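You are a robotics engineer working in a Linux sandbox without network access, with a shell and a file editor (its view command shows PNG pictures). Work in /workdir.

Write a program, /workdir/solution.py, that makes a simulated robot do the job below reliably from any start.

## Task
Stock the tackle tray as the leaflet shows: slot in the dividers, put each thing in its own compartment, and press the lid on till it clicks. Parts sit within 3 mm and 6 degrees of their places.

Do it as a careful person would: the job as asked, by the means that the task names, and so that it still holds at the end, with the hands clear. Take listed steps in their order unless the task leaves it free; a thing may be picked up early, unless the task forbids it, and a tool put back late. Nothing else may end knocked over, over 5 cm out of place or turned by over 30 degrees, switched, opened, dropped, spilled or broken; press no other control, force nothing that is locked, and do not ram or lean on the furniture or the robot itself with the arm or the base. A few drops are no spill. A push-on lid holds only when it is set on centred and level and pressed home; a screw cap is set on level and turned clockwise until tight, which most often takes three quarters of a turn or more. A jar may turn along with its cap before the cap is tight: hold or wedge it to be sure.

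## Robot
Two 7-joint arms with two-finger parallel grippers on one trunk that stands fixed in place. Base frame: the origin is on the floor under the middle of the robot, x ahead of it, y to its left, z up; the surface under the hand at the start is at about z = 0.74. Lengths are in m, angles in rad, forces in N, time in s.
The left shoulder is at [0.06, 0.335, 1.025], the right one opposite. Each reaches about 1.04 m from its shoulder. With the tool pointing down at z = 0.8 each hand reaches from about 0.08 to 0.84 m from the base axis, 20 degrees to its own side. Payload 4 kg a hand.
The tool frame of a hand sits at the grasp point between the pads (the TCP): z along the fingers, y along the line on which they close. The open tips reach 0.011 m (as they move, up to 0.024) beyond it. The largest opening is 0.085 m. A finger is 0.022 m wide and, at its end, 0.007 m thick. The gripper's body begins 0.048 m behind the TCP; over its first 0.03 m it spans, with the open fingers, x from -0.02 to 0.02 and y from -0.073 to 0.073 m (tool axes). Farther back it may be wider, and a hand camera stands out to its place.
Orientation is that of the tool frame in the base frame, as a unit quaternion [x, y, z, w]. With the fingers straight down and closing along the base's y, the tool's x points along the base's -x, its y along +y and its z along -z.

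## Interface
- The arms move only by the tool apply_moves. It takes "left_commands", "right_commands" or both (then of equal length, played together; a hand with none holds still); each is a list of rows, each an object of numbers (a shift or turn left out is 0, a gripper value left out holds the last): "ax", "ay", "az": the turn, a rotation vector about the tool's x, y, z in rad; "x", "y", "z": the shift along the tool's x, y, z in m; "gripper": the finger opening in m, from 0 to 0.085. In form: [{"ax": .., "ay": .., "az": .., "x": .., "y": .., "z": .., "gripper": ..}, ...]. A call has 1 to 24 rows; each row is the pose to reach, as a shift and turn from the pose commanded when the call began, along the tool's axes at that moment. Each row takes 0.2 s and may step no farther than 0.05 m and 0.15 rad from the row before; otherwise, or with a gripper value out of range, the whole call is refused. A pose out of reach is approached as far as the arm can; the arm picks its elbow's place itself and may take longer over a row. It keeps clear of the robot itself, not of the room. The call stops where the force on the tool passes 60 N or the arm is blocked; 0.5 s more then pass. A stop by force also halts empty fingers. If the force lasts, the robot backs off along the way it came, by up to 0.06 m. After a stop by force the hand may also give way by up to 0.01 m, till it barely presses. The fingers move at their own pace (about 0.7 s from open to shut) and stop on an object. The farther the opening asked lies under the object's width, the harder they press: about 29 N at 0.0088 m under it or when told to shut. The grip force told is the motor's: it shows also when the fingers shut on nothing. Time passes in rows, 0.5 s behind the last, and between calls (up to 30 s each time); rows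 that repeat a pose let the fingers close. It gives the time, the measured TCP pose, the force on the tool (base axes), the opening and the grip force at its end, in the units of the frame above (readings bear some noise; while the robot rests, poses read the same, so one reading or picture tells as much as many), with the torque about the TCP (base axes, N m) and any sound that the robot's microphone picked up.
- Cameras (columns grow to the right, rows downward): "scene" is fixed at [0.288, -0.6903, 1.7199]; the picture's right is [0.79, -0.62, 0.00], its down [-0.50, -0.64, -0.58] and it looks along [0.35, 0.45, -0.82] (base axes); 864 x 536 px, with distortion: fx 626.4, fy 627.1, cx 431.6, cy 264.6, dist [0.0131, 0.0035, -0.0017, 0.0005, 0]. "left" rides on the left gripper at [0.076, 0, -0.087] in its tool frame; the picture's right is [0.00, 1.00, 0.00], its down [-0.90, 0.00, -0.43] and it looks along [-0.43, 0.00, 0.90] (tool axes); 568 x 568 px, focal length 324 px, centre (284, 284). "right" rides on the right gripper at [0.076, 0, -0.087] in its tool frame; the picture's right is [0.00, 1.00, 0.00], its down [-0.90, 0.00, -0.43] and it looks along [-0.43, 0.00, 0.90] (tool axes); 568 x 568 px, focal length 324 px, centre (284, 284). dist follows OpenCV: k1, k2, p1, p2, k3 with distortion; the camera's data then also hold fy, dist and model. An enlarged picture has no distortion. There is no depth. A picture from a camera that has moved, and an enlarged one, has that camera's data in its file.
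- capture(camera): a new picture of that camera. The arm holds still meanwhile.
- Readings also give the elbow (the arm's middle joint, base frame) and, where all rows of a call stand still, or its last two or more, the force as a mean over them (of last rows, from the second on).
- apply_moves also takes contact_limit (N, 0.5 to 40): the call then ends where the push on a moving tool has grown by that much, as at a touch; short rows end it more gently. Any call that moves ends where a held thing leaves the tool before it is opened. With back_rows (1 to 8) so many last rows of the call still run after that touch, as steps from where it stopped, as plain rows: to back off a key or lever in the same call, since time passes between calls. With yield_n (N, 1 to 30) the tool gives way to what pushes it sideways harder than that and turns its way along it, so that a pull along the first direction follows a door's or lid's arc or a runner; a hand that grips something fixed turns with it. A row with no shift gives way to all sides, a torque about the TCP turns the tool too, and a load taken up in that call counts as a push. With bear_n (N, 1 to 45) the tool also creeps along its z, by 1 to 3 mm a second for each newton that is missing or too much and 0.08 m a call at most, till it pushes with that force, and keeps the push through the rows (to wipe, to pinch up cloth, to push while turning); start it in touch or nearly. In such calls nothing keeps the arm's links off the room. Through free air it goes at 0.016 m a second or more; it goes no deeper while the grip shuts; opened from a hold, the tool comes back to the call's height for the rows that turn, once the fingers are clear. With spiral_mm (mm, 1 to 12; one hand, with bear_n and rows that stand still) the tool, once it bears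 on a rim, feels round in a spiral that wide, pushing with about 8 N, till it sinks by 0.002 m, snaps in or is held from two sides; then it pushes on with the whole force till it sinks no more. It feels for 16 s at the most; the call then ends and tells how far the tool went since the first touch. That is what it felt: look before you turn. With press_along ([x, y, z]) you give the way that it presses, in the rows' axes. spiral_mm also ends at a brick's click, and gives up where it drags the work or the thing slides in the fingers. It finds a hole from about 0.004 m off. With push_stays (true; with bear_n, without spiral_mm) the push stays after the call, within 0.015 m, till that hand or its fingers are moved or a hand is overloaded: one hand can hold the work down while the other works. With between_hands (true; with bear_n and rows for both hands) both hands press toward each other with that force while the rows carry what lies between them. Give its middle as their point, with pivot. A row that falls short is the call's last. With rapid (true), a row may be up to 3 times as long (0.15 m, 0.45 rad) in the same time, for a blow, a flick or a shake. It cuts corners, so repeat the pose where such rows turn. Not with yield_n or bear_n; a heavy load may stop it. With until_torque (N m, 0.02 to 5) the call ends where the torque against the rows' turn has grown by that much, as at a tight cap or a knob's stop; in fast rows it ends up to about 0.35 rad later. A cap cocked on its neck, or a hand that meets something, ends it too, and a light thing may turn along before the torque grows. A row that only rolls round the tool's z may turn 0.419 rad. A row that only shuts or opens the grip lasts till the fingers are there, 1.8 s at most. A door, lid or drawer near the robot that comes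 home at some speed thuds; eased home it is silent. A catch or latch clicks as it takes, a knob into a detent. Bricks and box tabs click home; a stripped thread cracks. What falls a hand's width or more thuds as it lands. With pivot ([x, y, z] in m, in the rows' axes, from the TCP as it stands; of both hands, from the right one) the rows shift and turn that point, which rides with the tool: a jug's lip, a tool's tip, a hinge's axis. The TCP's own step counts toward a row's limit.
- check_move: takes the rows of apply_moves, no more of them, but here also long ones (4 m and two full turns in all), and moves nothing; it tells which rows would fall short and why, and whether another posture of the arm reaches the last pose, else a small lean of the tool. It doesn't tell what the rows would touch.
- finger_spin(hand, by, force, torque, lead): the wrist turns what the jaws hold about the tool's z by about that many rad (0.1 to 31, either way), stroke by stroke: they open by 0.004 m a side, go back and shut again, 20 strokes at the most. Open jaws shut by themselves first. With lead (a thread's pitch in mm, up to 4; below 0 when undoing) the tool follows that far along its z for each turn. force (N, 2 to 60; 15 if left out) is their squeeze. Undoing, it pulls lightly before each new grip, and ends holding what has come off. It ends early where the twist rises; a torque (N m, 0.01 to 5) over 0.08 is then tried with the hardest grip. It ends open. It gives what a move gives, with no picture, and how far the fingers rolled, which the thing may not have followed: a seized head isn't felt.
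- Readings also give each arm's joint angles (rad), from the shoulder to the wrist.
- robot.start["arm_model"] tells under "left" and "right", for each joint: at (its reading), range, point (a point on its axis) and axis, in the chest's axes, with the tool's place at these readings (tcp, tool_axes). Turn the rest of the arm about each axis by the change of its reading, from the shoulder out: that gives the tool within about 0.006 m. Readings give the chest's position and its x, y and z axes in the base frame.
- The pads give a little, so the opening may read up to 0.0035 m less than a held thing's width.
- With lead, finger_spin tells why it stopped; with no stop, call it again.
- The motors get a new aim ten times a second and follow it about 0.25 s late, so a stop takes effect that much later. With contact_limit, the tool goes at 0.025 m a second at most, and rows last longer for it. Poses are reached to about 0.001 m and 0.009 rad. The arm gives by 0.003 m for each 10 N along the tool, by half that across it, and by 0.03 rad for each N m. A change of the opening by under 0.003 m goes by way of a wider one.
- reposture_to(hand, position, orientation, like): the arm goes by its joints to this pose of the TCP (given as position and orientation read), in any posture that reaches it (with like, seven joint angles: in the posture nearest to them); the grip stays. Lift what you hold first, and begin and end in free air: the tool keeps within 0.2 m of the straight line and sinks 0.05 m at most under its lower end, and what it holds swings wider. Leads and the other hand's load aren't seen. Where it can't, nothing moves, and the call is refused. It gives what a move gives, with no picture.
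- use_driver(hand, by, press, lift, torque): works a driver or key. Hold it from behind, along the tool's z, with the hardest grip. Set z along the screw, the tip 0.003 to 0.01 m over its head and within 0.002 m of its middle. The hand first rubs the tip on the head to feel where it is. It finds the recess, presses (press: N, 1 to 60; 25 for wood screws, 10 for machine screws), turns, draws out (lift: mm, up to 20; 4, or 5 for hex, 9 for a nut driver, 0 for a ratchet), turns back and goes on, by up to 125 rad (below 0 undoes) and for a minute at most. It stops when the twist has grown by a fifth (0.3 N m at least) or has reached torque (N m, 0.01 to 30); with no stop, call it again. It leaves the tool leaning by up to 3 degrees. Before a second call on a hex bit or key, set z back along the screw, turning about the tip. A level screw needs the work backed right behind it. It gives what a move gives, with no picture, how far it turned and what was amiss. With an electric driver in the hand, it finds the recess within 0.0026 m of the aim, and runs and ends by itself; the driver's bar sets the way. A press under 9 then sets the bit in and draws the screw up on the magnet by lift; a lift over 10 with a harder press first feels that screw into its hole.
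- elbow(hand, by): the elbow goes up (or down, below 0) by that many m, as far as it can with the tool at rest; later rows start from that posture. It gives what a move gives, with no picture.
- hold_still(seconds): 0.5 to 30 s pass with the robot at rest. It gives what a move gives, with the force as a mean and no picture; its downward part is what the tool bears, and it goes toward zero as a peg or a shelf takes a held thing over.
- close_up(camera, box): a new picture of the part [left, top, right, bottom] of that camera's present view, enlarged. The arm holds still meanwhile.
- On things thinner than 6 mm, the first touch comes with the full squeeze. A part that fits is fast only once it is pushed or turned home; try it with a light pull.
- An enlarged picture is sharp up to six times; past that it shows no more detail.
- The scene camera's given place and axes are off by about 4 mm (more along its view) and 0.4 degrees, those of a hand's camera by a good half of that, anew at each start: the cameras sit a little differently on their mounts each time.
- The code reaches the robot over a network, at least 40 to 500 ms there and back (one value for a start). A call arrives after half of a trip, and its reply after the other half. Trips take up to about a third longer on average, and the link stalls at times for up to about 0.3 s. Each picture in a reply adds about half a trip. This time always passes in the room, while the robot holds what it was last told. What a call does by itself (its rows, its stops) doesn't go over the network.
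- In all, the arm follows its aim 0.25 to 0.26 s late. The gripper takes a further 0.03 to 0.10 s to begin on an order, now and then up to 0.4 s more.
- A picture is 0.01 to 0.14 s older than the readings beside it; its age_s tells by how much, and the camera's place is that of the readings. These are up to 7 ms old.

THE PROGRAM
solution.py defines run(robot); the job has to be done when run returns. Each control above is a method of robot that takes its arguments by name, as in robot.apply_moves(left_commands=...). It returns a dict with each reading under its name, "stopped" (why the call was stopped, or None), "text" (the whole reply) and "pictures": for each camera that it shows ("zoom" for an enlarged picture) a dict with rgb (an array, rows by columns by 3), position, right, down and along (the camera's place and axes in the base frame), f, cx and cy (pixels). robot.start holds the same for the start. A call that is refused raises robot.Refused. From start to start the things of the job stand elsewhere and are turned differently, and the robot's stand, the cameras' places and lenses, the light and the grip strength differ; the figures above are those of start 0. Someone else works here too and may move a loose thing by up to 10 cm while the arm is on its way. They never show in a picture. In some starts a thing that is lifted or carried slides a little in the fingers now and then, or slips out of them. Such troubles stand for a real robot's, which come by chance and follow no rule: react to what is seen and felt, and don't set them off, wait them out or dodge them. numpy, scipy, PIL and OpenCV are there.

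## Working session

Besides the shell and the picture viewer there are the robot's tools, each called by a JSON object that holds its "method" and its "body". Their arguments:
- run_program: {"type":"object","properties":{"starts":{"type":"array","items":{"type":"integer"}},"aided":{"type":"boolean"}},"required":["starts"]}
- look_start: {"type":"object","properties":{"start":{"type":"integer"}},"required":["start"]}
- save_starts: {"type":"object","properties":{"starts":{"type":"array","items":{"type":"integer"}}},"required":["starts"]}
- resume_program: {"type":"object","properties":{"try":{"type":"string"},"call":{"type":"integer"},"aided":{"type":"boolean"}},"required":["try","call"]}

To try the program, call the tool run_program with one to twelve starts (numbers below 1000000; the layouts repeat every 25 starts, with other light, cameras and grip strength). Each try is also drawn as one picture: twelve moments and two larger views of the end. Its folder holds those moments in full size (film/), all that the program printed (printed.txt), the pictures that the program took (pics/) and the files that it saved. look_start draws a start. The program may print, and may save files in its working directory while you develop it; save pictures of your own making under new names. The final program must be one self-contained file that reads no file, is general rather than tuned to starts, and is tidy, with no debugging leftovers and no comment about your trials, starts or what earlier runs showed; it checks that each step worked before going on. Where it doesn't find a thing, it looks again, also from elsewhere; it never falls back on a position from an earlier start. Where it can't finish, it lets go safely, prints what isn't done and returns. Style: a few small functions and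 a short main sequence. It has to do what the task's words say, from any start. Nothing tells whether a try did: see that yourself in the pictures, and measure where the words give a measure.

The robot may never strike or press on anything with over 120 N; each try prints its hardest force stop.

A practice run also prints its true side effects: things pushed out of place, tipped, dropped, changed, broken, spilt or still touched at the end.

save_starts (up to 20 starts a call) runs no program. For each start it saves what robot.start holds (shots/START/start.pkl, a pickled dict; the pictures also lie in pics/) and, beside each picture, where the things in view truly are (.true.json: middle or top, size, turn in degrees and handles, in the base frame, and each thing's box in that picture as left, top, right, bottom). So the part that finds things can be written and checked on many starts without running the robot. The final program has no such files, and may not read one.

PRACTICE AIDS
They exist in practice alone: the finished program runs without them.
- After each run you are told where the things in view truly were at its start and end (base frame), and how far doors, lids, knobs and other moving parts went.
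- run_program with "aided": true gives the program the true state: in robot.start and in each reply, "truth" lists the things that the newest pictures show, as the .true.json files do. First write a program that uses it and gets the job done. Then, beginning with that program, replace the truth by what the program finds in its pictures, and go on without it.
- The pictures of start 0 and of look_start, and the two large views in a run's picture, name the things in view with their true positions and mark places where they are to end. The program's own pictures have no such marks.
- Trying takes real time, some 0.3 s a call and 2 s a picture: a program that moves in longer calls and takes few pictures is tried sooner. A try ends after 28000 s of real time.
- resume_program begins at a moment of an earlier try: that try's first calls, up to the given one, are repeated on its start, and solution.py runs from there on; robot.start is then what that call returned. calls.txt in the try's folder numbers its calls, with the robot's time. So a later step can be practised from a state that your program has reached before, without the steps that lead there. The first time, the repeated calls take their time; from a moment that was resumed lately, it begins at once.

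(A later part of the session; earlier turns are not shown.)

```bash
cd /workdir && cat src/a_base.py src/b_tray.py
```

```text
"""Stock the tackle tray as the leaflet shows: dividers, then tackle, then the lid."""
import itertools
from contextlib import suppress
from dataclasses import dataclass, replace

import cv2
import numpy as np
from scipy import ndimage
from scipy.optimize import least_squares
from scipy.spatial import ConvexHull
from scipy.spatial.transform import Rotation

# The robot (lengths in m, angles in rad).
SHOULDER = {"left": np.array([0.06, 0.335, 1.025]), "right": np.array([0.06, -0.335, 1.025])}
WRIST = 0.31                      # from the TCP back to the wrist
STRETCH = (0.30, 0.715)           # comfortable distances from shoulder to wrist
FULL_STRETCH = 0.724
POSTURE = [-0.58, 0.36, 0.0, 1.65, 0.0, 1.15, 0.0]      # joint angles of a parked arm
CAMERA = np.array([0.076, 0.0, -0.087])
CAMERA_TILT, FOCAL, SIDE = 0.445, 323.8, 568

# Heights of the table, the mat on it and the tray on that.
TABLE = 0.74
MAT = TABLE + 0.010
FLOOR = MAT + 0.004
RIM = MAT + 0.040
TRAVEL = RIM + 0.07

TOLERANCE = np.array([0.003, np.radians(6)])
X, Y, Z = np.eye(3)


class Trouble(Exception):
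    """A step did not go as planned."""


class Slip(Trouble):
    """What a hand held has left it."""


class Short(Trouble):
    """An arm could not reach the pose asked of it."""


# ---------------------------------------------------------------- geometry

def unit(v):
    return v / np.maximum(np.linalg.norm(v, axis=-1, keepdims=True), 1e-12)


def wrap(angle):
    return (angle + np.pi) % (2 * np.pi) - np.pi


def bearing(v):
    return np.arctan2(v[..., 1], v[..., 0])


def turn(vector):
    return Rotation.from_rotvec(vector).as_matrix()


def turn_of(matrix):
    return Rotation.from_matrix(matrix[:3, :3]).as_rotvec()


def swing(a, b):
    """The shortest turn that takes direction a to b, as a rotation vector."""
    axis = np.cross(a, b)
    return unit(axis) * np.arctan2(np.linalg.norm(axis), a @ b)


def frame(position=(0, 0, 0), axes=np.eye(3)):
    """A pose as a 4 x 4 matrix, or a stack of them."""
    pose = np.tile(np.eye(4), np.broadcast_shapes(np.shape(position)[:-1], np.shape(axes)[:-2]) + (1, 1))
    pose[..., :3, :3], pose[..., :3, 3] = axes, position
    return pose


def shifted(pose, by):
    return frame(by) @ pose


def nudged(pose, step):
    """The pose shifted by step[:3] and turned by step[3:], along its own axes."""
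    return pose @ frame(step[:3], turn(step[3:]))


def spun(pose, angle):
    """The pose, or poses, turned on the spot about the vertical."""
    return frame(pose[..., :3, 3], turn(angle * Z) @ pose[..., :3, :3])


def cocked(pose, corner, shift, tilt):
    """The pose tipped about one of its corners and shifted, along its own axes."""
    return pose @ frame(np.add(corner, shift), turn(tilt)) @ frame(np.negative(corner))


def between(a, b):
    """The step that nudges pose a to pose b."""
    relative = np.linalg.inv(a) @ b
    return np.r_[relative[:3, 3], turn_of(relative)]


def apart(a, b):
    """Distance and angle between two poses."""
    return np.linalg.norm(between(a, b).reshape(2, 3), axis=1)


def placed(pose, points):
    return np.asarray(points) @ pose[:3, :3].T + pose[:3, 3]


def attitude(heading, lean=(0, 0, 0)):
    """Tool axes: fingers down and camera toward heading, then all tipped by lean."""
    return turn(lean) @ turn(heading * Z) @ np.diag([1.0, -1.0, -1.0])


def box(low, high):
    return np.array(list(itertools.product(*zip(low, high))), float)


def tip_length(gap):
    """How far the finger tips reach beyond the TCP; they swing on an arc."""
    return np.sqrt(0.057 ** 2 - (gap / 2 - 0.005) ** 2) - 0.0326


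def pinch(point, axes, gap):
    """The tool pose that has the middle of the finger tips at the point."""
    return frame(point - tip_length(gap) * axes[..., 2], axes)


def low_corner(axes):
    """From the middle of a finger's tip to its lowest point."""
    return -0.011 * np.clip(8 * axes[..., 2:, 0], -1, 1) * axes[..., 0]


def hand_boxes(gap):
    """Boxes round a hand, in its tool frame: pads, their backs and the links, in pairs; then body and camera."""
    inner, tip = gap / 2, tip_length(gap)
    finger = [box((-0.011, inner, tip - 0.038), (0.011, inner + 0.007, tip)),
              box((-0.007, inner, tip - 0.038), (0.007, inner + 0.014, tip - 0.007)),
              np.r_[box((-0.014, inner, tip - 0.038), (0.014, inner + 0.024, 0))[::2],
                    box((-0.02, inner, -0.048), (0.02, 0.06 + 0.3 * inner, 0))[::2]]]
    return [part * [1, side, 1] for part in finger for side in (1, -1)] + [
        box((-0.038, -0.065, -0.16), (0.038, 0.065, -0.048)), box((-0.06, -0.03, -0.125), (0.1, 0.03, -0.075))]


# ---------------------------------------------------------------- pictures

class View:
    """A hand camera's picture, with the camera's mounting error and colour cast taken out."""

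    def __init__(self, picture, arm):
        axes = np.array([picture["right"], picture["down"], picture["along"]]).T
        self.given = frame(picture["position"], turn(turn_of(axes)))
        self.pose = nudged(self.given, arm.mount)
        self.rgb = picture["rgb"].astype(np.float32) / arm.cast
        self.grey = self.rgb.mean(2)
        self.focal = picture["f"]
        self.centre = np.array([picture["cx"], picture["cy"]]) - 0.5
        self.free = np.ones(self.rgb.shape[:2], np.uint8)
        self.free[max(0, int(self.centre[1] + 0.6 * self.focal)):] = 0
        self.hide(placed(arm.pose, hand_boxes(arm.gap)[:6]))
        self.hide(placed(arm.other.pose, hand_boxes(arm.other.gap)))
        self.free = cv2.erode(self.free, np.ones((int(self.focal / 80) + 3,) * 2), borderValue=0)

    def hide(self, boxes):
        for corners in boxes:
            if placed(np.linalg.inv(self.pose), corners)[:, 2].min() > 0.02:
                cv2.fillConvexPoly(self.free, cv2.convexHull(self.project(corners).astype(np.int32)), 0)

    def project(self, points, camera=None):
        camera = self.pose if camera is None else camera
        local = (points - camera[:3, 3]) @ camera[:3, :3]
        return local[..., :2] / np.maximum(local[..., 2:], 1e-3) * self.focal + self.centre

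    def shows(self, points):
        """Which points lie in the picture and not behind a hand."""
        return sample(self.free, self.project(points)) > 0

    def colours(self, points):
        return sample(self.rgb, self.project(points))


def sample(image, pixels):
    sheet = np.clip(pixels, -9, 9999).astype(np.float32).reshape(len(pixels), -1, 2)
    values = cv2.remap(image, sheet, None, cv2.INTER_LINEAR, borderMode=cv2.BORDER_REPLICATE)
    return values.reshape(pixels.shape[:-1] + image.shape[2:])


class Grid:
    """A level patch of the bench, cut into square cells."""

    def __init__(self, middle, half, cell=0.001):
        self.cell, self.corner = cell, np.asarray(middle[:2]) - half
        self.shape = tuple(np.round(2 * np.broadcast_to(half, 2) / cell).astype(int))

    def points(self, z, cells=None):
        cells = np.moveaxis(np.indices(self.shape), 0, -1) if cells is None else np.asarray(cells)
        return np.concatenate([self.corner + cells * self.cell, np.full(cells.shape[:-1] + (1,), z)], -1)

    def cells(self, points):
        cells = np.round((points[..., :2] - self.corner) / self.cell).astype(np.int32)
        return np.clip(cells, 0, np.array(self.shape, np.int32) - 1)

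    def read(self, image, points):
        return image[tuple(np.moveaxis(self.cells(points), -1, 0))]

    def fill(self, image, corners, value):
        return cv2.fillConvexPoly(image, cv2.convexHull(self.cells(corners)[:, ::-1].copy()), float(value))

    def picture(self, view, z):
        """The view as seen from straight above, true for height z, and where it is valid."""
        points = self.points(z)
        return view.colours(points), view.shows(points)


def find_blobs(view, mask, z, least):
    """Patches of a mask, of that area at least, as if they lay at height z: (pose, length)."""
    grid = Grid(view.pose[:3, 3], 0.35)
    points = grid.points(z)
    flat = (sample(mask, view.project(points)) > 0.5) & view.shows(points)
    blobs = []
    for contour in cv2.findContours(flat.T.astype(np.uint8), cv2.RETR_EXTERNAL, cv2.CHAIN_APPROX_SIMPLE)[0]:
        if cv2.contourArea(contour) * grid.cell ** 2 > least:
            middle, sides, angle = cv2.minAreaRect(contour)
            pose = frame(grid.points(z, middle), turn(np.radians(angle + 90 * (sides[1] > sides[0])) * Z))
            blobs.append((pose, (max(sides) + 1) * grid.cell))
    return blobs


def find_pattern(grid, response, z, points, yaws):
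    """The level pose at which the pattern of points best matches a response map, and how well."""
    half = np.linalg.norm(points[:, :2], axis=1).max() + 0.01
    patch, best = Grid((0, 0), half, grid.cell), (-1.0, None)
    response = np.pad(cv2.GaussianBlur(response.astype(np.float32), (0, 0), 1), patch.shape[0] // 2)
    for yaw in yaws:
        pattern = np.zeros(patch.shape, np.float32)
        pattern[tuple(patch.cells(points @ turn(yaw * Z).T).T)] = 1
        match = cv2.matchTemplate(response, pattern / pattern.sum(), cv2.TM_CCORR)
        if match.max() > best[0]:
            best = match.max(), frame(grid.points(z, np.unravel_index(match.argmax(), match.shape)), turn(yaw * Z))
    return best[::-1]


def find_edges(view, image, points, inward, reach):
    """Search across an outline for its edges; inward holds its normals in the picture.

    A grey image has to grow brighter inward; in a colour image any change counts.
    Gives the edges' pixels and strengths."""
    scale = view.focal / np.linalg.norm(points.mean(0) - view.pose[:3, 3])
    span = max(2.0, reach * scale) + 1
    steps = np.arange(-span, span, 0.5)
    lines = view.project(points)[:, None] + inward[:, None] * steps[:, None]
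    along = inward[:, None, ::-1] * [-1, 1]
    profile = np.mean([sample(image, lines + k * along) for k in (-2, -1, 0, 1, 2)], axis=0)
    slope = 2 * ndimage.gaussian_filter1d(profile, 1.5, axis=1, order=1, mode="nearest")
    slope = slope if slope.ndim == 2 else np.linalg.norm(slope, axis=2)
    peak = 1 + (slope * (1 - 0.6 * (steps / span) ** 2))[:, 1:-1].argmax(1)
    before, top, after = (slope[np.arange(len(peak)), peak + k] for k in (-1, 0, 1))
    offset = steps[peak] + 0.5 * np.clip(0.5 * (before - after) / np.minimum(before - 2 * top + after, -1e-9), -1, 1)
    return view.project(points) + inward * offset[:, None], top * view.shows(points)


def along_lines(lines, spacing):
    """Points along lines given as (start, end), and the lines' directions there."""
    rows = []
    for start, end in np.array(lines, float):
        count = max(2, round(np.linalg.norm(end - start) / spacing))
        rows += [(point, unit(end - start)) for point in np.linspace(start, end, count)]
    return np.moveaxis(np.array(rows), 1, 0)


def match_strips(view, image, pose, strips, width, reach, least):
    """Pair the middles of level, bright strips with the picture: (view, points, pixels, normals)."""
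    points, along = strips
    aside = np.cross(Z, along) * width / 2
    here = view.project(placed(pose, points))
    normal = unit(view.project(placed(pose, points + 1e-3 * along)) - here)[:, ::-1] * [1, -1]
    (one, rise), (other, fall) = (find_edges(view, image, placed(pose, points - k * aside), k * normal, reach) for k in (1, -1))
    expected = ((view.project(placed(pose, points + 2 * aside)) - here) * normal).sum(1)
    good = (np.minimum(rise, fall) > least) & (abs(((other - one) * normal).sum(1) - expected) < 1.5 + 0.3 * expected)
    return view, points[good], (one + other)[good] / 2, normal[good]


def outline(view, pose, shape, count=100):
    """Points evenly round a convex shape's silhouette, and the inward normals in the picture."""
    pixels = view.project(placed(pose, shape))
    hull = cv2.convexHull(pixels.astype(np.float32), returnPoints=False)[:, 0]
    hull = np.r_[hull, hull[0]]
    sides = np.diff(pixels[hull], axis=0)
    run = np.r_[0, np.cumsum(np.linalg.norm(sides, axis=1))]
    at = (np.arange(count) + 0.5) / count * run[-1]
    points = np.stack([np.interp(at, run, shape[hull, k]) for k in range(3)], 1)
    return points, unit(sides[np.searchsorted(run, at) - 1])[:, ::-1] * [-1, 1]


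def match_outline(view, image, pose, shape, reach, least):
    points, normal = outline(view, pose, shape)
    pixels, strength = find_edges(view, image, placed(pose, points), normal, reach)
    return view, points[strength > least], pixels[strength > least], normal[strength > least]


def misfit(matches, pose, mount=None):
    """How far, in mm, each matched point lies from its edge."""
    parts = []
    for view, points, pixels, normal in matches:
        camera = view.pose if mount is None else nudged(view.given, mount)
        points = placed(pose, points)
        size = 1000 * np.linalg.norm(points - view.pose[:3, 3], axis=1) / view.focal
        parts.append(((view.project(points, camera) - pixels) * normal).sum(1) * size)
    return np.concatenate(parts)


def solve(errors, leeway, reach):
    """Robust least squares for a step whose entries are expected to be of about the size leeway."""
    leeway, scale = np.asarray(leeway, float), 250 * reach

    def softened(x):
        e = errors(x * leeway) / scale
        return np.r_[np.sign(e) * np.sqrt(np.log1p(e * e)), x]

    return least_squares(softened, np.zeros(len(leeway)), method="lm", max_nfev=12 * len(leeway), xtol=1e-4).x * leeway


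def fit_pose(match, views, pose, leeway, reaches):
    """Draw a pose onto the edges that match() finds; gives it and the number of points that fit."""
    for reach in reaches:
        matches = [match(view, pose, reach) for view in views]
        pose = nudged(pose, solve(lambda step: misfit(matches, nudged(pose, step)), leeway, reach))
    return pose, (abs(misfit(matches, pose)) < 0.6).sum() / len(views)


# ---------------------------------------------------------------- arms

class Arm:
    def __init__(self, robot, side):
        self.robot, self.side, self.shoulder, self.other = robot, side, SHOULDER[side], None
        self.mount, self.cast = np.zeros(6), np.ones(3, np.float32)
        self.read(robot.start)
        self.aim = self.pose
        self.taken_at = self.opening = None       # the tool's pose and opening as it took what it holds

    def read(self, reply):
        self.reply = reply
        self.pose = frame(reply[self.side + "_position"], Rotation.from_quat(reply[self.side + "_orientation"]).as_matrix())
        self.gap = reply[self.side + "_finger_gap"]
        self.force = np.array(reply[self.side + "_contact_force"])

    def wrist(self, pose):
        """The wrist's place, from the shoulder."""
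        return pose[..., :3, 3] - WRIST * pose[..., :3, 2] - self.shoulder

    def roll(self, pose):
        """About how far the wrist is rolled: the tool's heading, counted from straight out."""
        heading = np.arctan2(pose[..., 1, 0] + pose[..., 0, 1], pose[..., 0, 0] - pose[..., 1, 1])
< truncated lines 358-387 >
...ay[:3]) / pace, (abs(way[3]) + np.linalg.norm(way[4:])) / min(0.145, 25 * pace))) + 1
            poses += [frame(s[:3], attitude(s[3], s[4:])) for s in np.linspace(here, there, rows + 1)[1:]]
            here = there
        return poses

    def play(self, poses, gap=None, **options):
        """Send poses as rows; tells whether they all ran without a stop."""
        for first in range(0, len(poses), 24):
            part = poses[first:first + 24]
            rows = [dict(zip(("x", "y", "z", "ax", "ay", "az"), between(self.aim, pose).tolist())) for pose in part]
            if gap is not None:
                rows[0]["gripper"] = float(gap)
            self.read(self.robot.apply_moves(**{self.side + "_commands": rows}, **options))
            if "out of reach" in self.reply["text"] and (apart(self.pose, part[-1]) > (0.003, 0.02)).any() and not self.reply["stopped"]:
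                self.aim = self.pose
                print('  short',extra(self),self.reply[self.side + "_joint angles"])
                raise Short(f"the {self.side} arm fell short")
            if self.reply["stopped"]:
                self.aim = self.pose
                if "left the tool" in self.reply["stopped"]:
                    self.taken_at = None
                    raise Slip("what was held slipped out")
                return False
            self.aim = part[-1]
        return True

    def move(self, *goals, gap=None, pace=0.04, rest=1):
        if not self.play(self.path(goals, pace) + [goals[-1]] * rest, gap):
            raise Trouble(self.reply["stopped"])

    def feel(self, *goals, limit=4.0, pace=0.005):
        """Move gently until something is touched; tells whether the last goal was reached."""
        return self.play(self.path(goals, pace), contact_limit=limit)

    def lower(self, goal, beyond):
        """Go down by touch to the goal or a little beyond, checking an early touch; gives the height left."""
        for limit in (2.5, 3, 3.5):
            if self.feel(shifted(goal, -beyond * Z), limit=limit, pace=0.003) or (self.pose - goal)[2, 3] < 0.001:
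                break
        return (self.pose - goal)[2, 3]

    def travel(self, goal, gap=None):
        """Rise, cross above everything on the bench and come to the goal."""
        if (apart(self.aim, goal) < 1e-4).all():
            return
        over = [self.eased(shifted(pose, (TRAVEL - pose[2, 3]) * Z)) for pose in (self.aim, goal) if pose[2, 3] < TRAVEL]
        if self.aim[2, 3] < TRAVEL - 0.01 and gap is not None:
            self.move(over.pop(0), rest=0)
        self.move(*over, goal, gap=gap)

    def home_in(self, goal, within=0.0006):
        """Work off the little that friction leaves between the tool and its goal."""
        for _ in range(4):
            self.aim = self.pose
            if np.linalg.norm((self.pose - goal)[:2, 3]) < within:
                return
            self.move(goal, pace=0.005)

    def slide(self, goal):
        """Bear down on what the tool touches, and move level to the goal."""
        for _ in range(4):
            path = self.path([shifted(goal, (self.aim - goal)[2, 3] * Z)], 0.002)
            self.play(([self.aim] * 6 + path + path[-1:] * 2)[:24], bear_n=3.0, press_along=(-self.aim[2, :3]).tolist())
            self.aim = self.pose
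            print('  slid',(self.pose-goal)[:3,3]*1e3,self.force,extra(self))
            if np.linalg.norm((self.pose - goal)[:2, 3]) < 0.0006:
                return

    def grip(self, gap):
        self.play([self.aim] * 2, gap)

    def take(self, goal, width):
        """Go the last of the way by touch and shut the fingers on something of that width."""
        if not self.feel(goal):
            if apart(self.pose, goal)[0] > 0.006:
                raise Trouble("the fingers met something")
            swing_out = tip_length(width) - tip_length(self.gap)       # the tips need this room as they shut
            self.move(nudged(self.aim, [0, 0, min(0, 0.0007 - swing_out), 0, 0, 0]))
        self.opening = self.gap
        self.grip(0)
        self.aim = self.taken_at = self.pose
        if not 0.6 * width < self.gap < width + 0.004:
            self.release(self.opening)
            raise Trouble("the fingers took no proper hold")

    def release(self, gap):
        """Open the fingers that far and draw them back."""
        self.grip(gap)
        print('  released',gap,self.gap)
        self.taken_at = None
        back = nudged(self.aim, [0, 0, -0.015, 0, 0, 0])
        self.move(back, shifted(back, 0.025 * Z), pace=0.006, rest=0)

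    def put_back(self):
        """Set down whatever is still held where it was taken."""
        if self.taken_at is not None and self.gap > 0.001:
            if apart(self.pose, self.taken_at)[0] > 0.003:
                self.travel(shifted(self.taken_at, 0.03 * Z))
                self.feel(self.taken_at)
            self.release(self.opening)
        self.taken_at = None

    def flipped(self):
        """Whether the shoulder or the wrist is in its other posture, in which the arm cannot move freely."""
        angles = self.reply[self.side + "_joint angles"]
        return (abs(angles[0]) > 1 and angles[1] < 0) or abs(angles[4]) > 1.9 or angles[5] < 0

    def park(self):
        spot = self.shoulder * [0, 1.7, 0] + [0.42, 0, 0.98]
        axes = attitude(bearing(spot - self.shoulder))
        with suppress(Short):
            self.travel(frame(spot, axes))
        if self.flipped() or apart(self.pose, frame(spot, axes))[1] > 0.05:
            print('  REPOSTURE',self.side,self.reply[self.side + "_joint angles"])
            self.read(self.robot.reposture_to(hand=self.side, position=spot.tolist(), like=POSTURE,
                                              orientation=Rotation.from_matrix(axes).as_quat().tolist()))
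            self.aim = self.pose

    def snap(self, point=None, size=None):
        """A picture from where the hand is; enlarged to a field of that size round the point, if given."""
        if point is None:
            return View(self.robot.capture(camera=self.side)["pictures"][self.side], self)
        local = turn(CAMERA_TILT * Y) @ (placed(np.linalg.inv(self.pose), point) - CAMERA)
        half = int(np.clip(FOCAL * size / 2 * np.linalg.norm(local) / local[2] ** 2, 48, SIDE / 2))
        column, row = np.clip(SIDE / 2 + FOCAL * np.array([local[1], -local[0]]) / local[2], half, SIDE - half).astype(int).tolist()
        reply = self.robot.close_up(camera=self.side, box=[column - half, row - half, column + half, row + half])
        return View(reply["pictures"]["zoom"], self)

    def face(self, point, distance, twist=0.0, slant=0.0):
        """Point the camera at the point, slanting that much from the vertical along the heading.

        The heading is twist from straight out. Where reach demands it, the hand leans."""
        if self.flipped():
            self.park()
        out = unit((point - self.shoulder) * [1, 1, 0])
        for lean in sorted(np.arange(-1.2, 0.6, 0.04), key=abs):
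            axes = turn(lean * np.cross(Z, out)) @ attitude(bearing(out) + twist) @ turn((CAMERA_TILT + slant) * Y)
            sight = axes @ turn(-CAMERA_TILT * Y) @ Z
            near = point - axes @ CAMERA
            pose = frame(near - sight * max(distance, (near[2] - TRAVEL) / sight[2]), axes)
            if self.reaches(pose):
                return self.travel(pose, gap=0.085)
        raise Trouble(f"the {self.side} arm cannot look there")


# ---------------------------------------------------------------- the tray
# Its frame lies in the middle of its rim: x across the lanes, away from the robot; y along them.

TRAY_HALF = np.array([0.0925, 0.1375])
TRAY_RIM = box((*-TRAY_HALF, 0), (*TRAY_HALF, 0))
WALL, LANE, SLOT = 0.0025, 0.06083, 0.045
WALLS_X, ENDS_Y = LANE * np.array([-1.5, -0.5, 0.5, 1.5]), (TRAY_HALF[1] - WALL / 2) * np.array([-1, 1])
WALL_TOPS = along_lines([[(x, (k + 0.2) * SLOT, 0), (x, (k + 0.8) * SLOT, 0)] for x in WALLS_X for k in range(-3, 3)]
                        + [[(x - 0.024, y, 0), (x + 0.024, y, 0)] for x in (-LANE, 0, LANE) for y in ENDS_Y], 0.004)
RIB_TOPS = along_lines([[(x + side * 0.0255, y, -0.001), (x + side * 0.028, y, -0.001)] for x in (-LANE, 0, LANE)
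                        for side in (-1, 1) for y in np.add.outer(SLOT * np.arange(-2, 3), [-0.0032, 0.0032]).flat], 1)
RIBS = np.array([box((x + side * 0.0246, y - 0.004, 0), (x + side * LANE / 2, y + 0.004, 0))
                 for x in (-LANE, 0, LANE) for side in (-1, 1) for y in SLOT * np.arange(-2, 3)])
LEVEL = np.array([0.01, 0.01, 0, 0, 0, 0.05])


def match_ribs(view, pose, reach):
    return match_strips(view, view.grey, pose, RIB_TOPS, 0.0013, reach, 4)


def match_tray(view, pose, reach):
    walls = match_strips(view, view.grey, pose, WALL_TOPS, WALL, reach, 4)
    if reach > 0.0025:
        return walls
    return view, *(np.concatenate(pair) for pair in zip(walls[1:], match_ribs(view, pose, reach)[1:]))


def spot_tray(view):
    """Roughly where the tray is: its wall tops make a ladder of thin white lines."""
    grid = Grid(view.pose[:3, 3], 0.4, 0.002)
    image, valid = grid.picture(view, RIM)
    thin = cv2.morphologyEx(image.min(2), cv2.MORPH_TOPHAT, np.ones((5, 5)))
    pose, score = find_pattern(grid, np.minimum(thin / 50, 1) * valid, RIM, WALL_TOPS[0], np.radians(np.arange(-45, 46, 1.5)))
    return pose if score > 0.2 else None


def find_tray(arm):
    for spot in ((0.66, -0.2), (0.66, -0.4), (0.66, 0.0), (0.5, -0.2)):
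        arm.face(np.array([*spot, RIM]), 0.36, slant=-0.25)
        view = arm.snap()
        tray = spot_tray(view)
        if tray is not None:
            return tray
    raise Trouble("the tray was not found")


def calibrate(arm, views, tray, leeway):
    """Find the camera's mounting error and colour cast, and the tray, from views of the tray."""
    loose = [0.01] * 3 + [0.02] * 3
    poses = [fit_pose(match_tray, [view], tray, loose, (0.008, 0.004, 0.002))[0] for view in views]
    matches = [match_tray(view, pose, 0.001) for view, pose in zip(views, poses)]
    for reach in (0.01, 0.003, 0.001):
        step = solve(lambda s: misfit(matches, nudged(tray, s[:6]), arm.mount + s[6:]), [*leeway, *loose], reach)
        tray, arm.mount = nudged(tray, step[:6]), arm.mount + step[6:]
    errors = abs(misfit(matches, tray, arm.mount))
    print('  calibrated',len(errors),np.median(errors),show(tray),clock())
    if len(errors) < 150 or np.median(errors) > 0.4:
        raise Trouble(f"the {arm.side} camera's views of the tray disagree")
    white = np.median(views[-1].colours(placed(tray, Grid((0, 0.07), 0.05, 0.004).points(0))), axis=(0, 1))
    arm.cast = arm.cast * white / white.mean()
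    return tray


def circle_tray(arm, tray):
    views = []
    for twist, slant, y in ((1.4, -0.3, 0.07), (0, -0.3, -0.07), (0, 0.2, 0.07), (-1.4, -0.3, 0.07)):
        point = placed(tray, (-0.02, y, 0))
        arm.face(point, 0.2, twist, slant)
        views.append(arm.snap(point, 0.2))
    return views


class Bench:
    """The two arms and what is known of the tray."""

    def __init__(self, robot):
        self.left, self.right = Arm(robot, "left"), Arm(robot, "right")
        self.left.other, self.right.other = self.right, self.left
        self.tray, self.rack, self.upset, self.mishaps = None, [], False, 0

    def calibrate(self):
        self.withdraw()
        tray = find_tray(self.right)
        self.tray = calibrate(self.right, circle_tray(self.right, tray), tray, LEVEL)
        self.right.park()
        calibrate(self.left, circle_tray(self.left, self.tray), self.tray, LEVEL)

    def watch(self, arm):
        """Hold the arm's camera on the tray from its own side, out of the other arm's way."""
        side = np.sign(arm.shoulder[1])
        point = np.round(self.tray[:3, 3] + 0.06 * side * Y, 2)
        arm.face(point, 0.42, side * np.pi / 2 - bearing(point - arm.shoulder), -0.95)

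    def make_way(self, arm, point):
        """Take the other arm out of the way of work at the point."""
        if np.sign(arm.other.shoulder[1]) * (point[1] - self.tray[1, 3]) > TRAY_HALF[1]:
            arm.other.park()
        else:
            self.watch(arm.other)

    def arm_for(self, point):
        """The arm nearer to the point, with the other out of its way."""
        arm = self.left if point[1] > 0.14 or np.linalg.norm((point - self.right.shoulder)[:2]) > 0.8 else self.right
        self.make_way(arm, point)
        return arm

    def refit_tray(self, *views):
        """The tray's pose near the known one. Its ribs show whether it is right along the lanes, too."""
        fits = []
        for shift in sorted(0.003 * np.arange(-3, 4), key=abs):
            tray, _ = fit_pose(match_tray, views, self.tray @ frame(shift * Y), LEVEL, (0.006, 0.002, 0.001))
            ribs = misfit([match_ribs(view, tray, 0.001) for view in views], tray)
            share = (abs(ribs) < 0.6).sum() / max(8, sum(view.shows(placed(tray, RIB_TOPS[0])).sum() for view in views))
            if share > 0.75:
                return tray
            fits.append((share, tray))
        share, tray = max(fits, key=lambda fit: fit[0])
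        print('  RIBS',[v.n for v in views],[round(float(f[0]),2) for f in fits])
        if share < 0.45:
            raise Trouble("the tray is not where it was")
        return tray

    def two_views(self, arm, point, size):
        """Enlarged views of a point over the tray from both hands, made to agree on where the tray is."""
        self.watch(arm.other)
        self.tray = self.refit_tray(arm.snap())
        views = [arm.snap(point, size), arm.other.snap(point, max(size, 0.15))]
        views[1].pose = self.tray @ np.linalg.inv(self.refit_tray(views[1])) @ views[1].pose
        return views

    def recover(self):
        """After a mishap: empty the hands and look where the tray is."""
        self.withdraw()
        if self.tray is not None:
            self.tray = find_tray(self.right)
            self.right.face(self.tray[:3, 3], 0.25, slant=-0.2)
            self.tray = self.refit_tray(self.right.snap())

    def attempt(self, step, *arguments, tries=4):
        """Do a step, recovering and trying again if it fails; tells whether it worked."""
        for _ in range(tries):
            try:
                if self.upset:
                    self.recover()
                step(*arguments)
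                self.upset = False
                return True
            except (Trouble, self.left.robot.Refused) as trouble:
                print(f"Trouble: {trouble}.",'at',self.left.pose[:3,3]*1e3,self.right.pose[:3,3]*1e3,'t',max(self.left.reply['t'],self.right.reply['t']))
                self.upset, self.mishaps = True, self.mishaps + 1
        return False

    def withdraw(self):
        for arm in (self.left, self.right):
            arm.put_back()
            arm.park()

    def in_tray(self, pose, margin=0.0):
        return (abs(between(self.tray, pose)[:2]) < TRAY_HALF + margin).all()
```

```bash
cd /workdir && sed -n 352,392p src/a_base.py; cat src/c_div.py
```

```text
        """The wrist's place, from the shoulder."""
        return pose[..., :3, 3] - WRIST * pose[..., :3, 2] - self.shoulder

    def roll(self, pose):
        """About how far the wrist is rolled: the tool's heading, counted from straight out."""
        heading = np.arctan2(pose[..., 1, 0] + pose[..., 0, 1], pose[..., 0, 0] - pose[..., 1, 1])
        return wrap(heading - bearing(self.wrist(pose)))

    def angles(self, pose, roll=0.0):
        """Heading and lean of a tool pose, the heading unwound so that the wrist is rolled by about roll."""
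        return np.r_[bearing(self.wrist(pose)) + roll + wrap(self.roll(pose) - roll), swing(-Z, pose[:3, 2])]

    def stretch(self, pose):
        return np.linalg.norm(self.wrist(pose), axis=-1)

    def reaches(self, pose, most=STRETCH[1]):
        return (STRETCH[0] < self.stretch(pose)) & (self.stretch(pose) < most) & (abs(self.roll(pose)) < 2.6)

    def serves(self, pose):
        """Whether the arm reaches the pose and the way down to it, at full stretch if need be."""
        return self.reaches(pose, FULL_STRETCH) & self.reaches(shifted(pose, 0.06 * Z), FULL_STRETCH)

    def eased(self, pose):
        """The pose, leaning outward as far as reach demands."""
        leans = np.outer(np.arange(0, 1, 0.02), unit(np.cross(pose[:3, 3] - self.shoulder, Z)))
        poses = frame(pose[:3, 3], turn(leans) @ pose[:3, :3])
        return poses[(self.stretch(poses) < STRETCH[1]).argmax()]

    def path(self, goals, pace):
        """Poses, a row apart, that lead through the goals without winding the wrist past its stop."""
        roll = self.reply[self.side + "_joint angles"][6] * (0.5 if self.side == "right" else -0.5)
        here, poses = np.r_[self.aim[:3, 3], self.angles(self.aim, roll)], []
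        for goal in goals:
            there = np.r_[goal[:3, 3], self.angles(goal)]
            way = there - here
            rows = int(max(np.linalg.norm(way[:3]) / pace, (abs(way[3]) + np.linalg.norm(way[4:])) / min(0.145, 25 * pace))) + 1
            poses += [frame(s[:3], attitude(s[3], s[4:])) for s in np.linspace(here, there, rows + 1)[1:]]
            here = there
        return poses

    def play(self, poses, gap=None, **options):
# ---------------------------------------------------------------- dividers

DIVIDER_HALF = np.array([0.02865, 0.001, 0.017])
DIVIDER = box(-DIVIDER_HALF, DIVIDER_HALF)
DIVIDER_TOP = along_lines([[(-0.026, 0, 0.017), (0.026, 0, 0.017)]], 0.002)
HOLDER = box((-0.021, -0.011, 0), (0.021, 0.011, 0))                                   # in which one stands in the rack
RACK_SPOTS = [(-0.17, 0), (-0.17, -0.11), (-0.17, 0.11), (-0.17, -0.2)]                # to look at, from the tray
TRAY_SPOTS = [(-0.03, 0.06), (0.03, -0.06)]
SLOTS = [(-1, 2), (-1, 1), (0, 1), (-1, 0), (1, 0), (-1, -1), (0, -1), (-1, -2)]      # lane, slot
FLIPS = frame(axes=turn(np.pi * np.eye(4, 3)))                                         # turns that leave one as it is
UPRIGHTS = FLIPS @ frame(axes=turn(np.pi / 2 * X))


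def slot_place(lane, slot):
    return frame((lane * LANE, slot * SLOT, FLOOR + DIVIDER_HALF[2] - RIM))


def orange(rgb):
    red, green, blue = np.moveaxis(cv2.GaussianBlur(rgb, (0, 0), 0.8), -1, 0)
    return ((red > 2.0 * green + 4) & (red > 2.5 * blue) & (green > blue + 0.05 * red)).astype(np.float32)


def match_divider(view, pose, reach):
    if reach > 0.0015:
        return match_outline(view, orange(view.rgb), pose, DIVIDER, reach, 0.15)
    return match_outline(view, view.rgb, pose, DIVIDER, reach, 4)


def match_divider_top(view, pose, reach):
    return match_strips(view, view.rgb[..., 0].copy(), pose, DIVIDER_TOP, 0.002, reach, 2)


def spot_dividers(bench, view):
    """Rough poses of the dividers that stand outside the tray."""
    return [frame(pose[:3, 3] * [1, 1, 0] + (MAT + DIVIDER_HALF[2]) * Z, turn(wrap(2 * bearing(pose[:, 0])) / 2 * Z))
            for pose, length in find_blobs(view, orange(view.rgb), MAT + 0.022, 3e-5) if 0.045 < length < 0.09 and not bench.in_tray(pose)]


def fit_divider_top(view, pose):
    pose, count = fit_pose(match_divider_top, [view], pose, LEVEL, (0.005, 0.002))
    return pose if count > 12 else None


def standing_dividers(bench):
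    """Look along the rack and give the poses of the dividers that seem to stand in it, from the left."""
    for x, y in RACK_SPOTS:
        bench.right.face(placed(bench.tray, (x, y, 0)), 0.22, slant=-0.2)
        view, standing = bench.right.snap(), []
        for rough in spot_dividers(bench, view) + bench.rack:
            pose = fit_divider_top(view, rough)
            for known in (standing, bench.rack):
                if pose is not None and all(apart(pose, other)[0] > 0.015 for other in known):
                    known.append(pose)
        yield from sorted(standing, key=lambda pose: -pose[1, 3])


def top_holds(bench, place):
    """The tool's poses in the frame of a divider whose top it pinches, leaning at least as reach to the place demands."""
    holds = pinch(0.003 * Z, attitude(0, np.outer(np.arange(0, 0.6, 0.03), -Y)), 0)
    return holds[bench.right.reaches(shifted(bench.tray @ place @ holds, 0.07 * Z)).argmax():]


def end_holds():
    """The same with the fingers' corners on a divider's ends, leaning so that the hand can turn it from flat to upright."""
    axes = attitude(np.pi / 2, np.outer(np.linspace(0.7, 0.98, 5), X))
    return pinch([0, 0.003, DIVIDER_HALF[2] - 0.005] - 0.011 * axes[:, :, 0], axes, PLATE.width)


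def edge_holds(heading, width):
    """The tool's poses in a lying divider's frame that pinch two edges. Only the corners of leaning pads reach so low."""
    angles = itertools.product((0, -0.12, 0.12), np.outer((-1, 1), (0.5, 0.6, 0.8, 0.95)).flat)
    axes = Rotation.from_euler("ZY", list(angles)).as_matrix() @ attitude(0)
    corners = np.outer(sorted(np.linspace(-0.011, 0.011, 9), key=abs), X) - 0.002 * Z
    return frame(axes=turn(heading * Z)) @ np.concatenate(pinch(corners[:, None] - low_corner(axes), axes, width))


def take_from_rack(bench, hold):
    """Take the next divider that a close look shows standing in the rack; tells whether there was one."""
    arm = bench.right
    for rough in standing_dividers(bench):
        arm.travel(shifted(rough @ hold, 0.04 * Z), gap=0.016)
        pose = fit_divider_top(arm.snap(rough[:3, 3], 0.09), rough)
        if pose is None: print('  NOT CONFIRMED',show(rough),len(LOG)-1)
        if pose is not None:
            arm.move(shifted(pose @ hold, 0.02 * Z))
            arm.home_in(shifted(pose @ hold, 0.02 * Z))
            arm.take(pose @ hold, 2 * DIVIDER_HALF[1])
            print('  took',show(pose),round(arm.gap*1e3,1),between(pose@hold,arm.pose)*1e3)
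            return True
    return False


def find_stray(tackle, slotted, spots):
    """A divider that has fallen, or None. Its compartment is the stretch of lane that the slotted ones leave it."""
    bench = tackle.bench
    for spot in spots:
        bench.watch(bench.left)
        bench.right.face(placed(bench.tray, (*spot, 0)), 0.3, slant=-0.2)
        view, inside, others = bench.right.snap(), spot in TRAY_SPOTS, [bench.tray @ slot_place(*where) for where in slotted]
        view.hide([placed(other, DIVIDER * [1, 3, 1]) for other in others])
        mask = paint_map(view.rgb, "peach", 1) if inside else orange(view.rgb)      # it looks paler in the white tray
        for pose, length in find_blobs(view, mask, MAT + 0.012, 1e-4):
            stray = Thing("fallen divider", PLATE, "peach" if inside else "orange", 0, (0, 0), pose, doubted=True)
            if (0.033 < length < 0.09 and bench.in_tray(pose) == inside and tackle.inspect(stray)
                    and all(apart(stray.pose, other)[0] > 0.003 for other in others)):
                x, y = between(bench.tray, stray.pose)[:2] / (LANE, SLOT)
                stray.lane, ends = round(x), sorted([-3, 3] + [slot for lane, slot in slotted if lane == round(x)])
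                stray.span = next((span for span in zip(ends, ends[1:]) if span[0] < y < span[1] and abs(x) < 1.5), (0, 0))
                return stray
    return None


def best_pinch(arm, relief, poses, width):
    """The easiest of these pinches on a fallen divider, as a move that has no end yet."""
    gap, barred = max(width + 0.006, 0.016), ~arm.serves(poses) | (abs(poses[:, 2, 1]) > 0.65)
    costs = np.dot((1000, 100), relief.sweep(poses, gap, width)) + 3 * awkwardness(arm, poses) + 100 * barred
    return Move(costs.min(), arm, gap, poses[costs.argmin()], None)


def best_hold(arm, relief, pose, tops):
    """The easiest hold with which a divider that lies so can go into its slot: (move, hold, width).

    Pads that come askew onto its faces set it straight as they shut."""
    ways = [(hold, 2 * DIVIDER_HALF[1], skew) for hold in tops[::3] for skew in np.linspace(-0.45, 0.45, 7)]
    found = []
    for hold, width, skew in ways + [(hold, PLATE.width, 0) for hold in end_holds()]:
        move = best_pinch(arm, relief, cocked(pose @ UPRIGHTS, 0.01 * Z, 0, skew * X) @ hold, width)
        found.append((move.cost + 12 * hold[2, 2] + 20 * skew ** 2, move, hold, width))
    return min(found, key=lambda way: way[0])[1:]


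def bring_into_clear(tackle, stray, relief):
    """Lift a fallen divider by its edges and lay it on the open mat, or else draw it to where there is more room."""
    arm, (length, height, _) = tackle.bench.right, np.ptp(PLATE.hull, axis=0)
    move, width = min(((best_pinch(arm, relief, np.concatenate(stray.pose @ FLIPS[:, None] @ edge_holds(heading, width)), width), width)
                       for heading, width in ((0, height), (np.pi / 2, length))), key=lambda way: way[0].cost)
    print('  lift',round(move.cost,1),width,att(move.pick))
    if move.cost < 7 + 2 * stray.moves:
        beds = frame(relief.free_spot() + 0.002 * Z, turn(np.outer(np.arange(12) * np.pi / 12, Z)))
        puts = [best_pinch(arm, relief, bed @ FLIPS @ np.linalg.inv(stray.pose) @ move.pick, width) for bed in beds]
        move.put = puts[np.argmin([put.cost + best_hold(arm, relief, bed, [])[0].cost for put, bed in zip(puts, beds)])].pick
        print('  put',att(move.put))
        carry(tackle.bench, stray, move, width)
    else:
        drag(tackle, stray, stray if tackle.bench.in_tray(stray.pose) else None)


def take_stray(tackle, stray, tops):
    """Take a fallen divider, bringing it into the clear first if need be; gives the hold."""
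    for stray.moves in range(4):
        if abs(stray.pose[2, 2]) > 0.996:       # it lies flat, and both fingers have to reach the ground
            stray.pose = frame(stray.pose[:3, 3], turn(bearing(stray.pose[:, 0]) * Z))
        relief = Relief(tackle, stray)
        move, hold, width = best_hold(tackle.bench.right, relief, stray.pose, tops)
        print('  fallen',round(move.cost,1),width,att(move.pick))
        if move.cost < 13 + 2 * stray.moves:
            pick_up(tackle.bench, stray, move, width)
            return hold @ np.linalg.inv(move.pick) @ move.arm.pose if width == PLATE.width else hold
        bring_into_clear(tackle, stray, relief)
        if not tackle.inspect(stray):
            break
    raise Trouble("the fallen divider could not be taken")


def measure_hold(bench, hold, by_ends):
    """The tool's pose in the frame of the divider that it holds, as the cameras see it."""
    arm = bench.right
    pose = arm.pose @ np.linalg.inv(hold)
    views = bench.two_views(arm, pose[:3, 3], 0.1)
    leeway = [0.001, 0.001, 0.005, 0.05, 0.1, 0.03] if by_ends else [0.005, 0.0001, 0.005, 0.002, 0.1, 0.002]
    pose, count = fit_pose(match_divider, views[1:], pose, leeway, (0.008, 0.004, 0.002, 0.0006, 0.0006))
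    if by_ends:                   # it may also have tipped between the pads, which the hand's own camera shows
        pose, _ = fit_pose(match_divider, views, pose, leeway, (0.0015, 0.0015, 0.0006))
    print('  in hand',between(arm.pose @ np.linalg.inv(hold),pose)*1e3,count,[v.n for v in views],'tray',show(bench.tray))
    if count < 40:
        raise Trouble("the divider is not in the fingers")
    return np.linalg.inv(pose) @ arm.pose


def enter_slot(bench, place, hold, by_ends):
    """Dip one corner of the held divider into its groove, and level it so that the other follows."""
    arm = bench.right

    def at(x, z, tilt=0.0):
        return cocked(bench.tray @ place, -DIVIDER_HALF * [1, 0, 1], (x, 0, z), -tilt * Y) @ hold

    bench.watch(arm.other)
    arm.travel(at(0.0012, 0.052, 0.14))
    for _ in range(5):
        arm.move(at(0.0012, 0.052, 0.14), at(0.0012, 0.042, 0.14), pace=0.005)
        believed, hold = hold, measure_hold(bench, hold, by_ends)
        if by_ends and apart(believed, hold)[1] > 0.06:
            continue
        arm.home_in(at(0.0012, 0.04, 0.14))
        if (arm.feel(at(0.0012, 0.04, 0.14), at(0.0012, 0.0325, 0.14), limit=3, pace=0.001)
                and arm.feel(at(-0.001, 0.0325, 0.14), at(-0.0012, 0.031), at(-0.0007, 0.027), limit=6, pace=0.001)
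                and (by_ends or push_home(arm, at(-0.0007, 0)))):
            return arm.release(arm.gap + 0.01)
        print('  BLOCKED',(arm.pose-at(0,0))[:3,3]*1e3,extra(arm))
        arm.move(shifted(arm.aim, (at(0, 0.045) - arm.aim)[2, 3] * Z), pace=0.005, rest=0)
    raise Trouble("the divider does not go into its slot")


def push_home(arm, home):
    """Push a divider down its grooves; tells whether the tool got to the pose at which it stands on the floor."""
    for limit in (8, 15):
        arm.feel(shifted(home, -0.005 * Z), limit=limit, pace=0.003)
        print('  seat',(arm.pose-home)[:3,3]*1e3,extra(arm))
        if (arm.pose - home)[2, 3] < 0.0015 + limit / 15000:
            return True
    return False


def press_down(bench, place):
    """Press home a divider that was let go at the top of its grooves."""
    arm, home = bench.right, bench.tray @ place @ pinch(DIVIDER_HALF * Z, attitude(np.pi / 2), 0.01)
    arm.travel(shifted(arm.eased(home), 0.035 * Z), gap=0.01)
    push_home(arm, arm.eased(home))
    arm.face(home[:3, 3], 0.15)


def is_slotted(bench, place):
    """Whether a divider stands in the place, as the right hand's camera sees it from where it is."""
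    view = bench.right.snap()
    bench.tray = bench.refit_tray(view)
    pose = fit_divider_top(view, bench.tray @ place)
    print('  check',view.n,None if pose is None else between(bench.tray @ place,pose)*1e3)
    return pose is not None and (apart(pose, bench.tray @ place) < TOLERANCE).all()


def slot_divider(tackle, count):
    """Put the next divider into its slot, so many being in already."""
    bench, place, stray = tackle.bench, slot_place(*SLOTS[count]), None
    tops = top_holds(bench, place)
    print('divider',count)
    bench.watch(bench.left)
    if bench.upset:               # one that slipped may have dropped into its slot, or be in the way in the tray
        bench.right.face((bench.tray @ place)[:3, 3], 0.15)
        if is_slotted(bench, place):
            return
        stray = find_stray(tackle, SLOTS[:count], TRAY_SPOTS)
    if stray is None and take_from_rack(bench, tops[0]):
        hold = tops[0]
    else:
        tackle.chart()
        stray = stray or find_stray(tackle, SLOTS[:count], RACK_SPOTS + TRAY_SPOTS + BESIDE_TRAY[:4])
        if stray is None:
            raise Trouble("no divider was found")
        hold = take_stray(tackle, stray, tops)
    by_ends = bench.right.gap > DIVIDER_HALF[0]
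    enter_slot(bench, place, hold, by_ends)
    if by_ends:
        press_down(bench, place)
    if not is_slotted(bench, place):
        raise Trouble("the divider does not stand in its slot")
```

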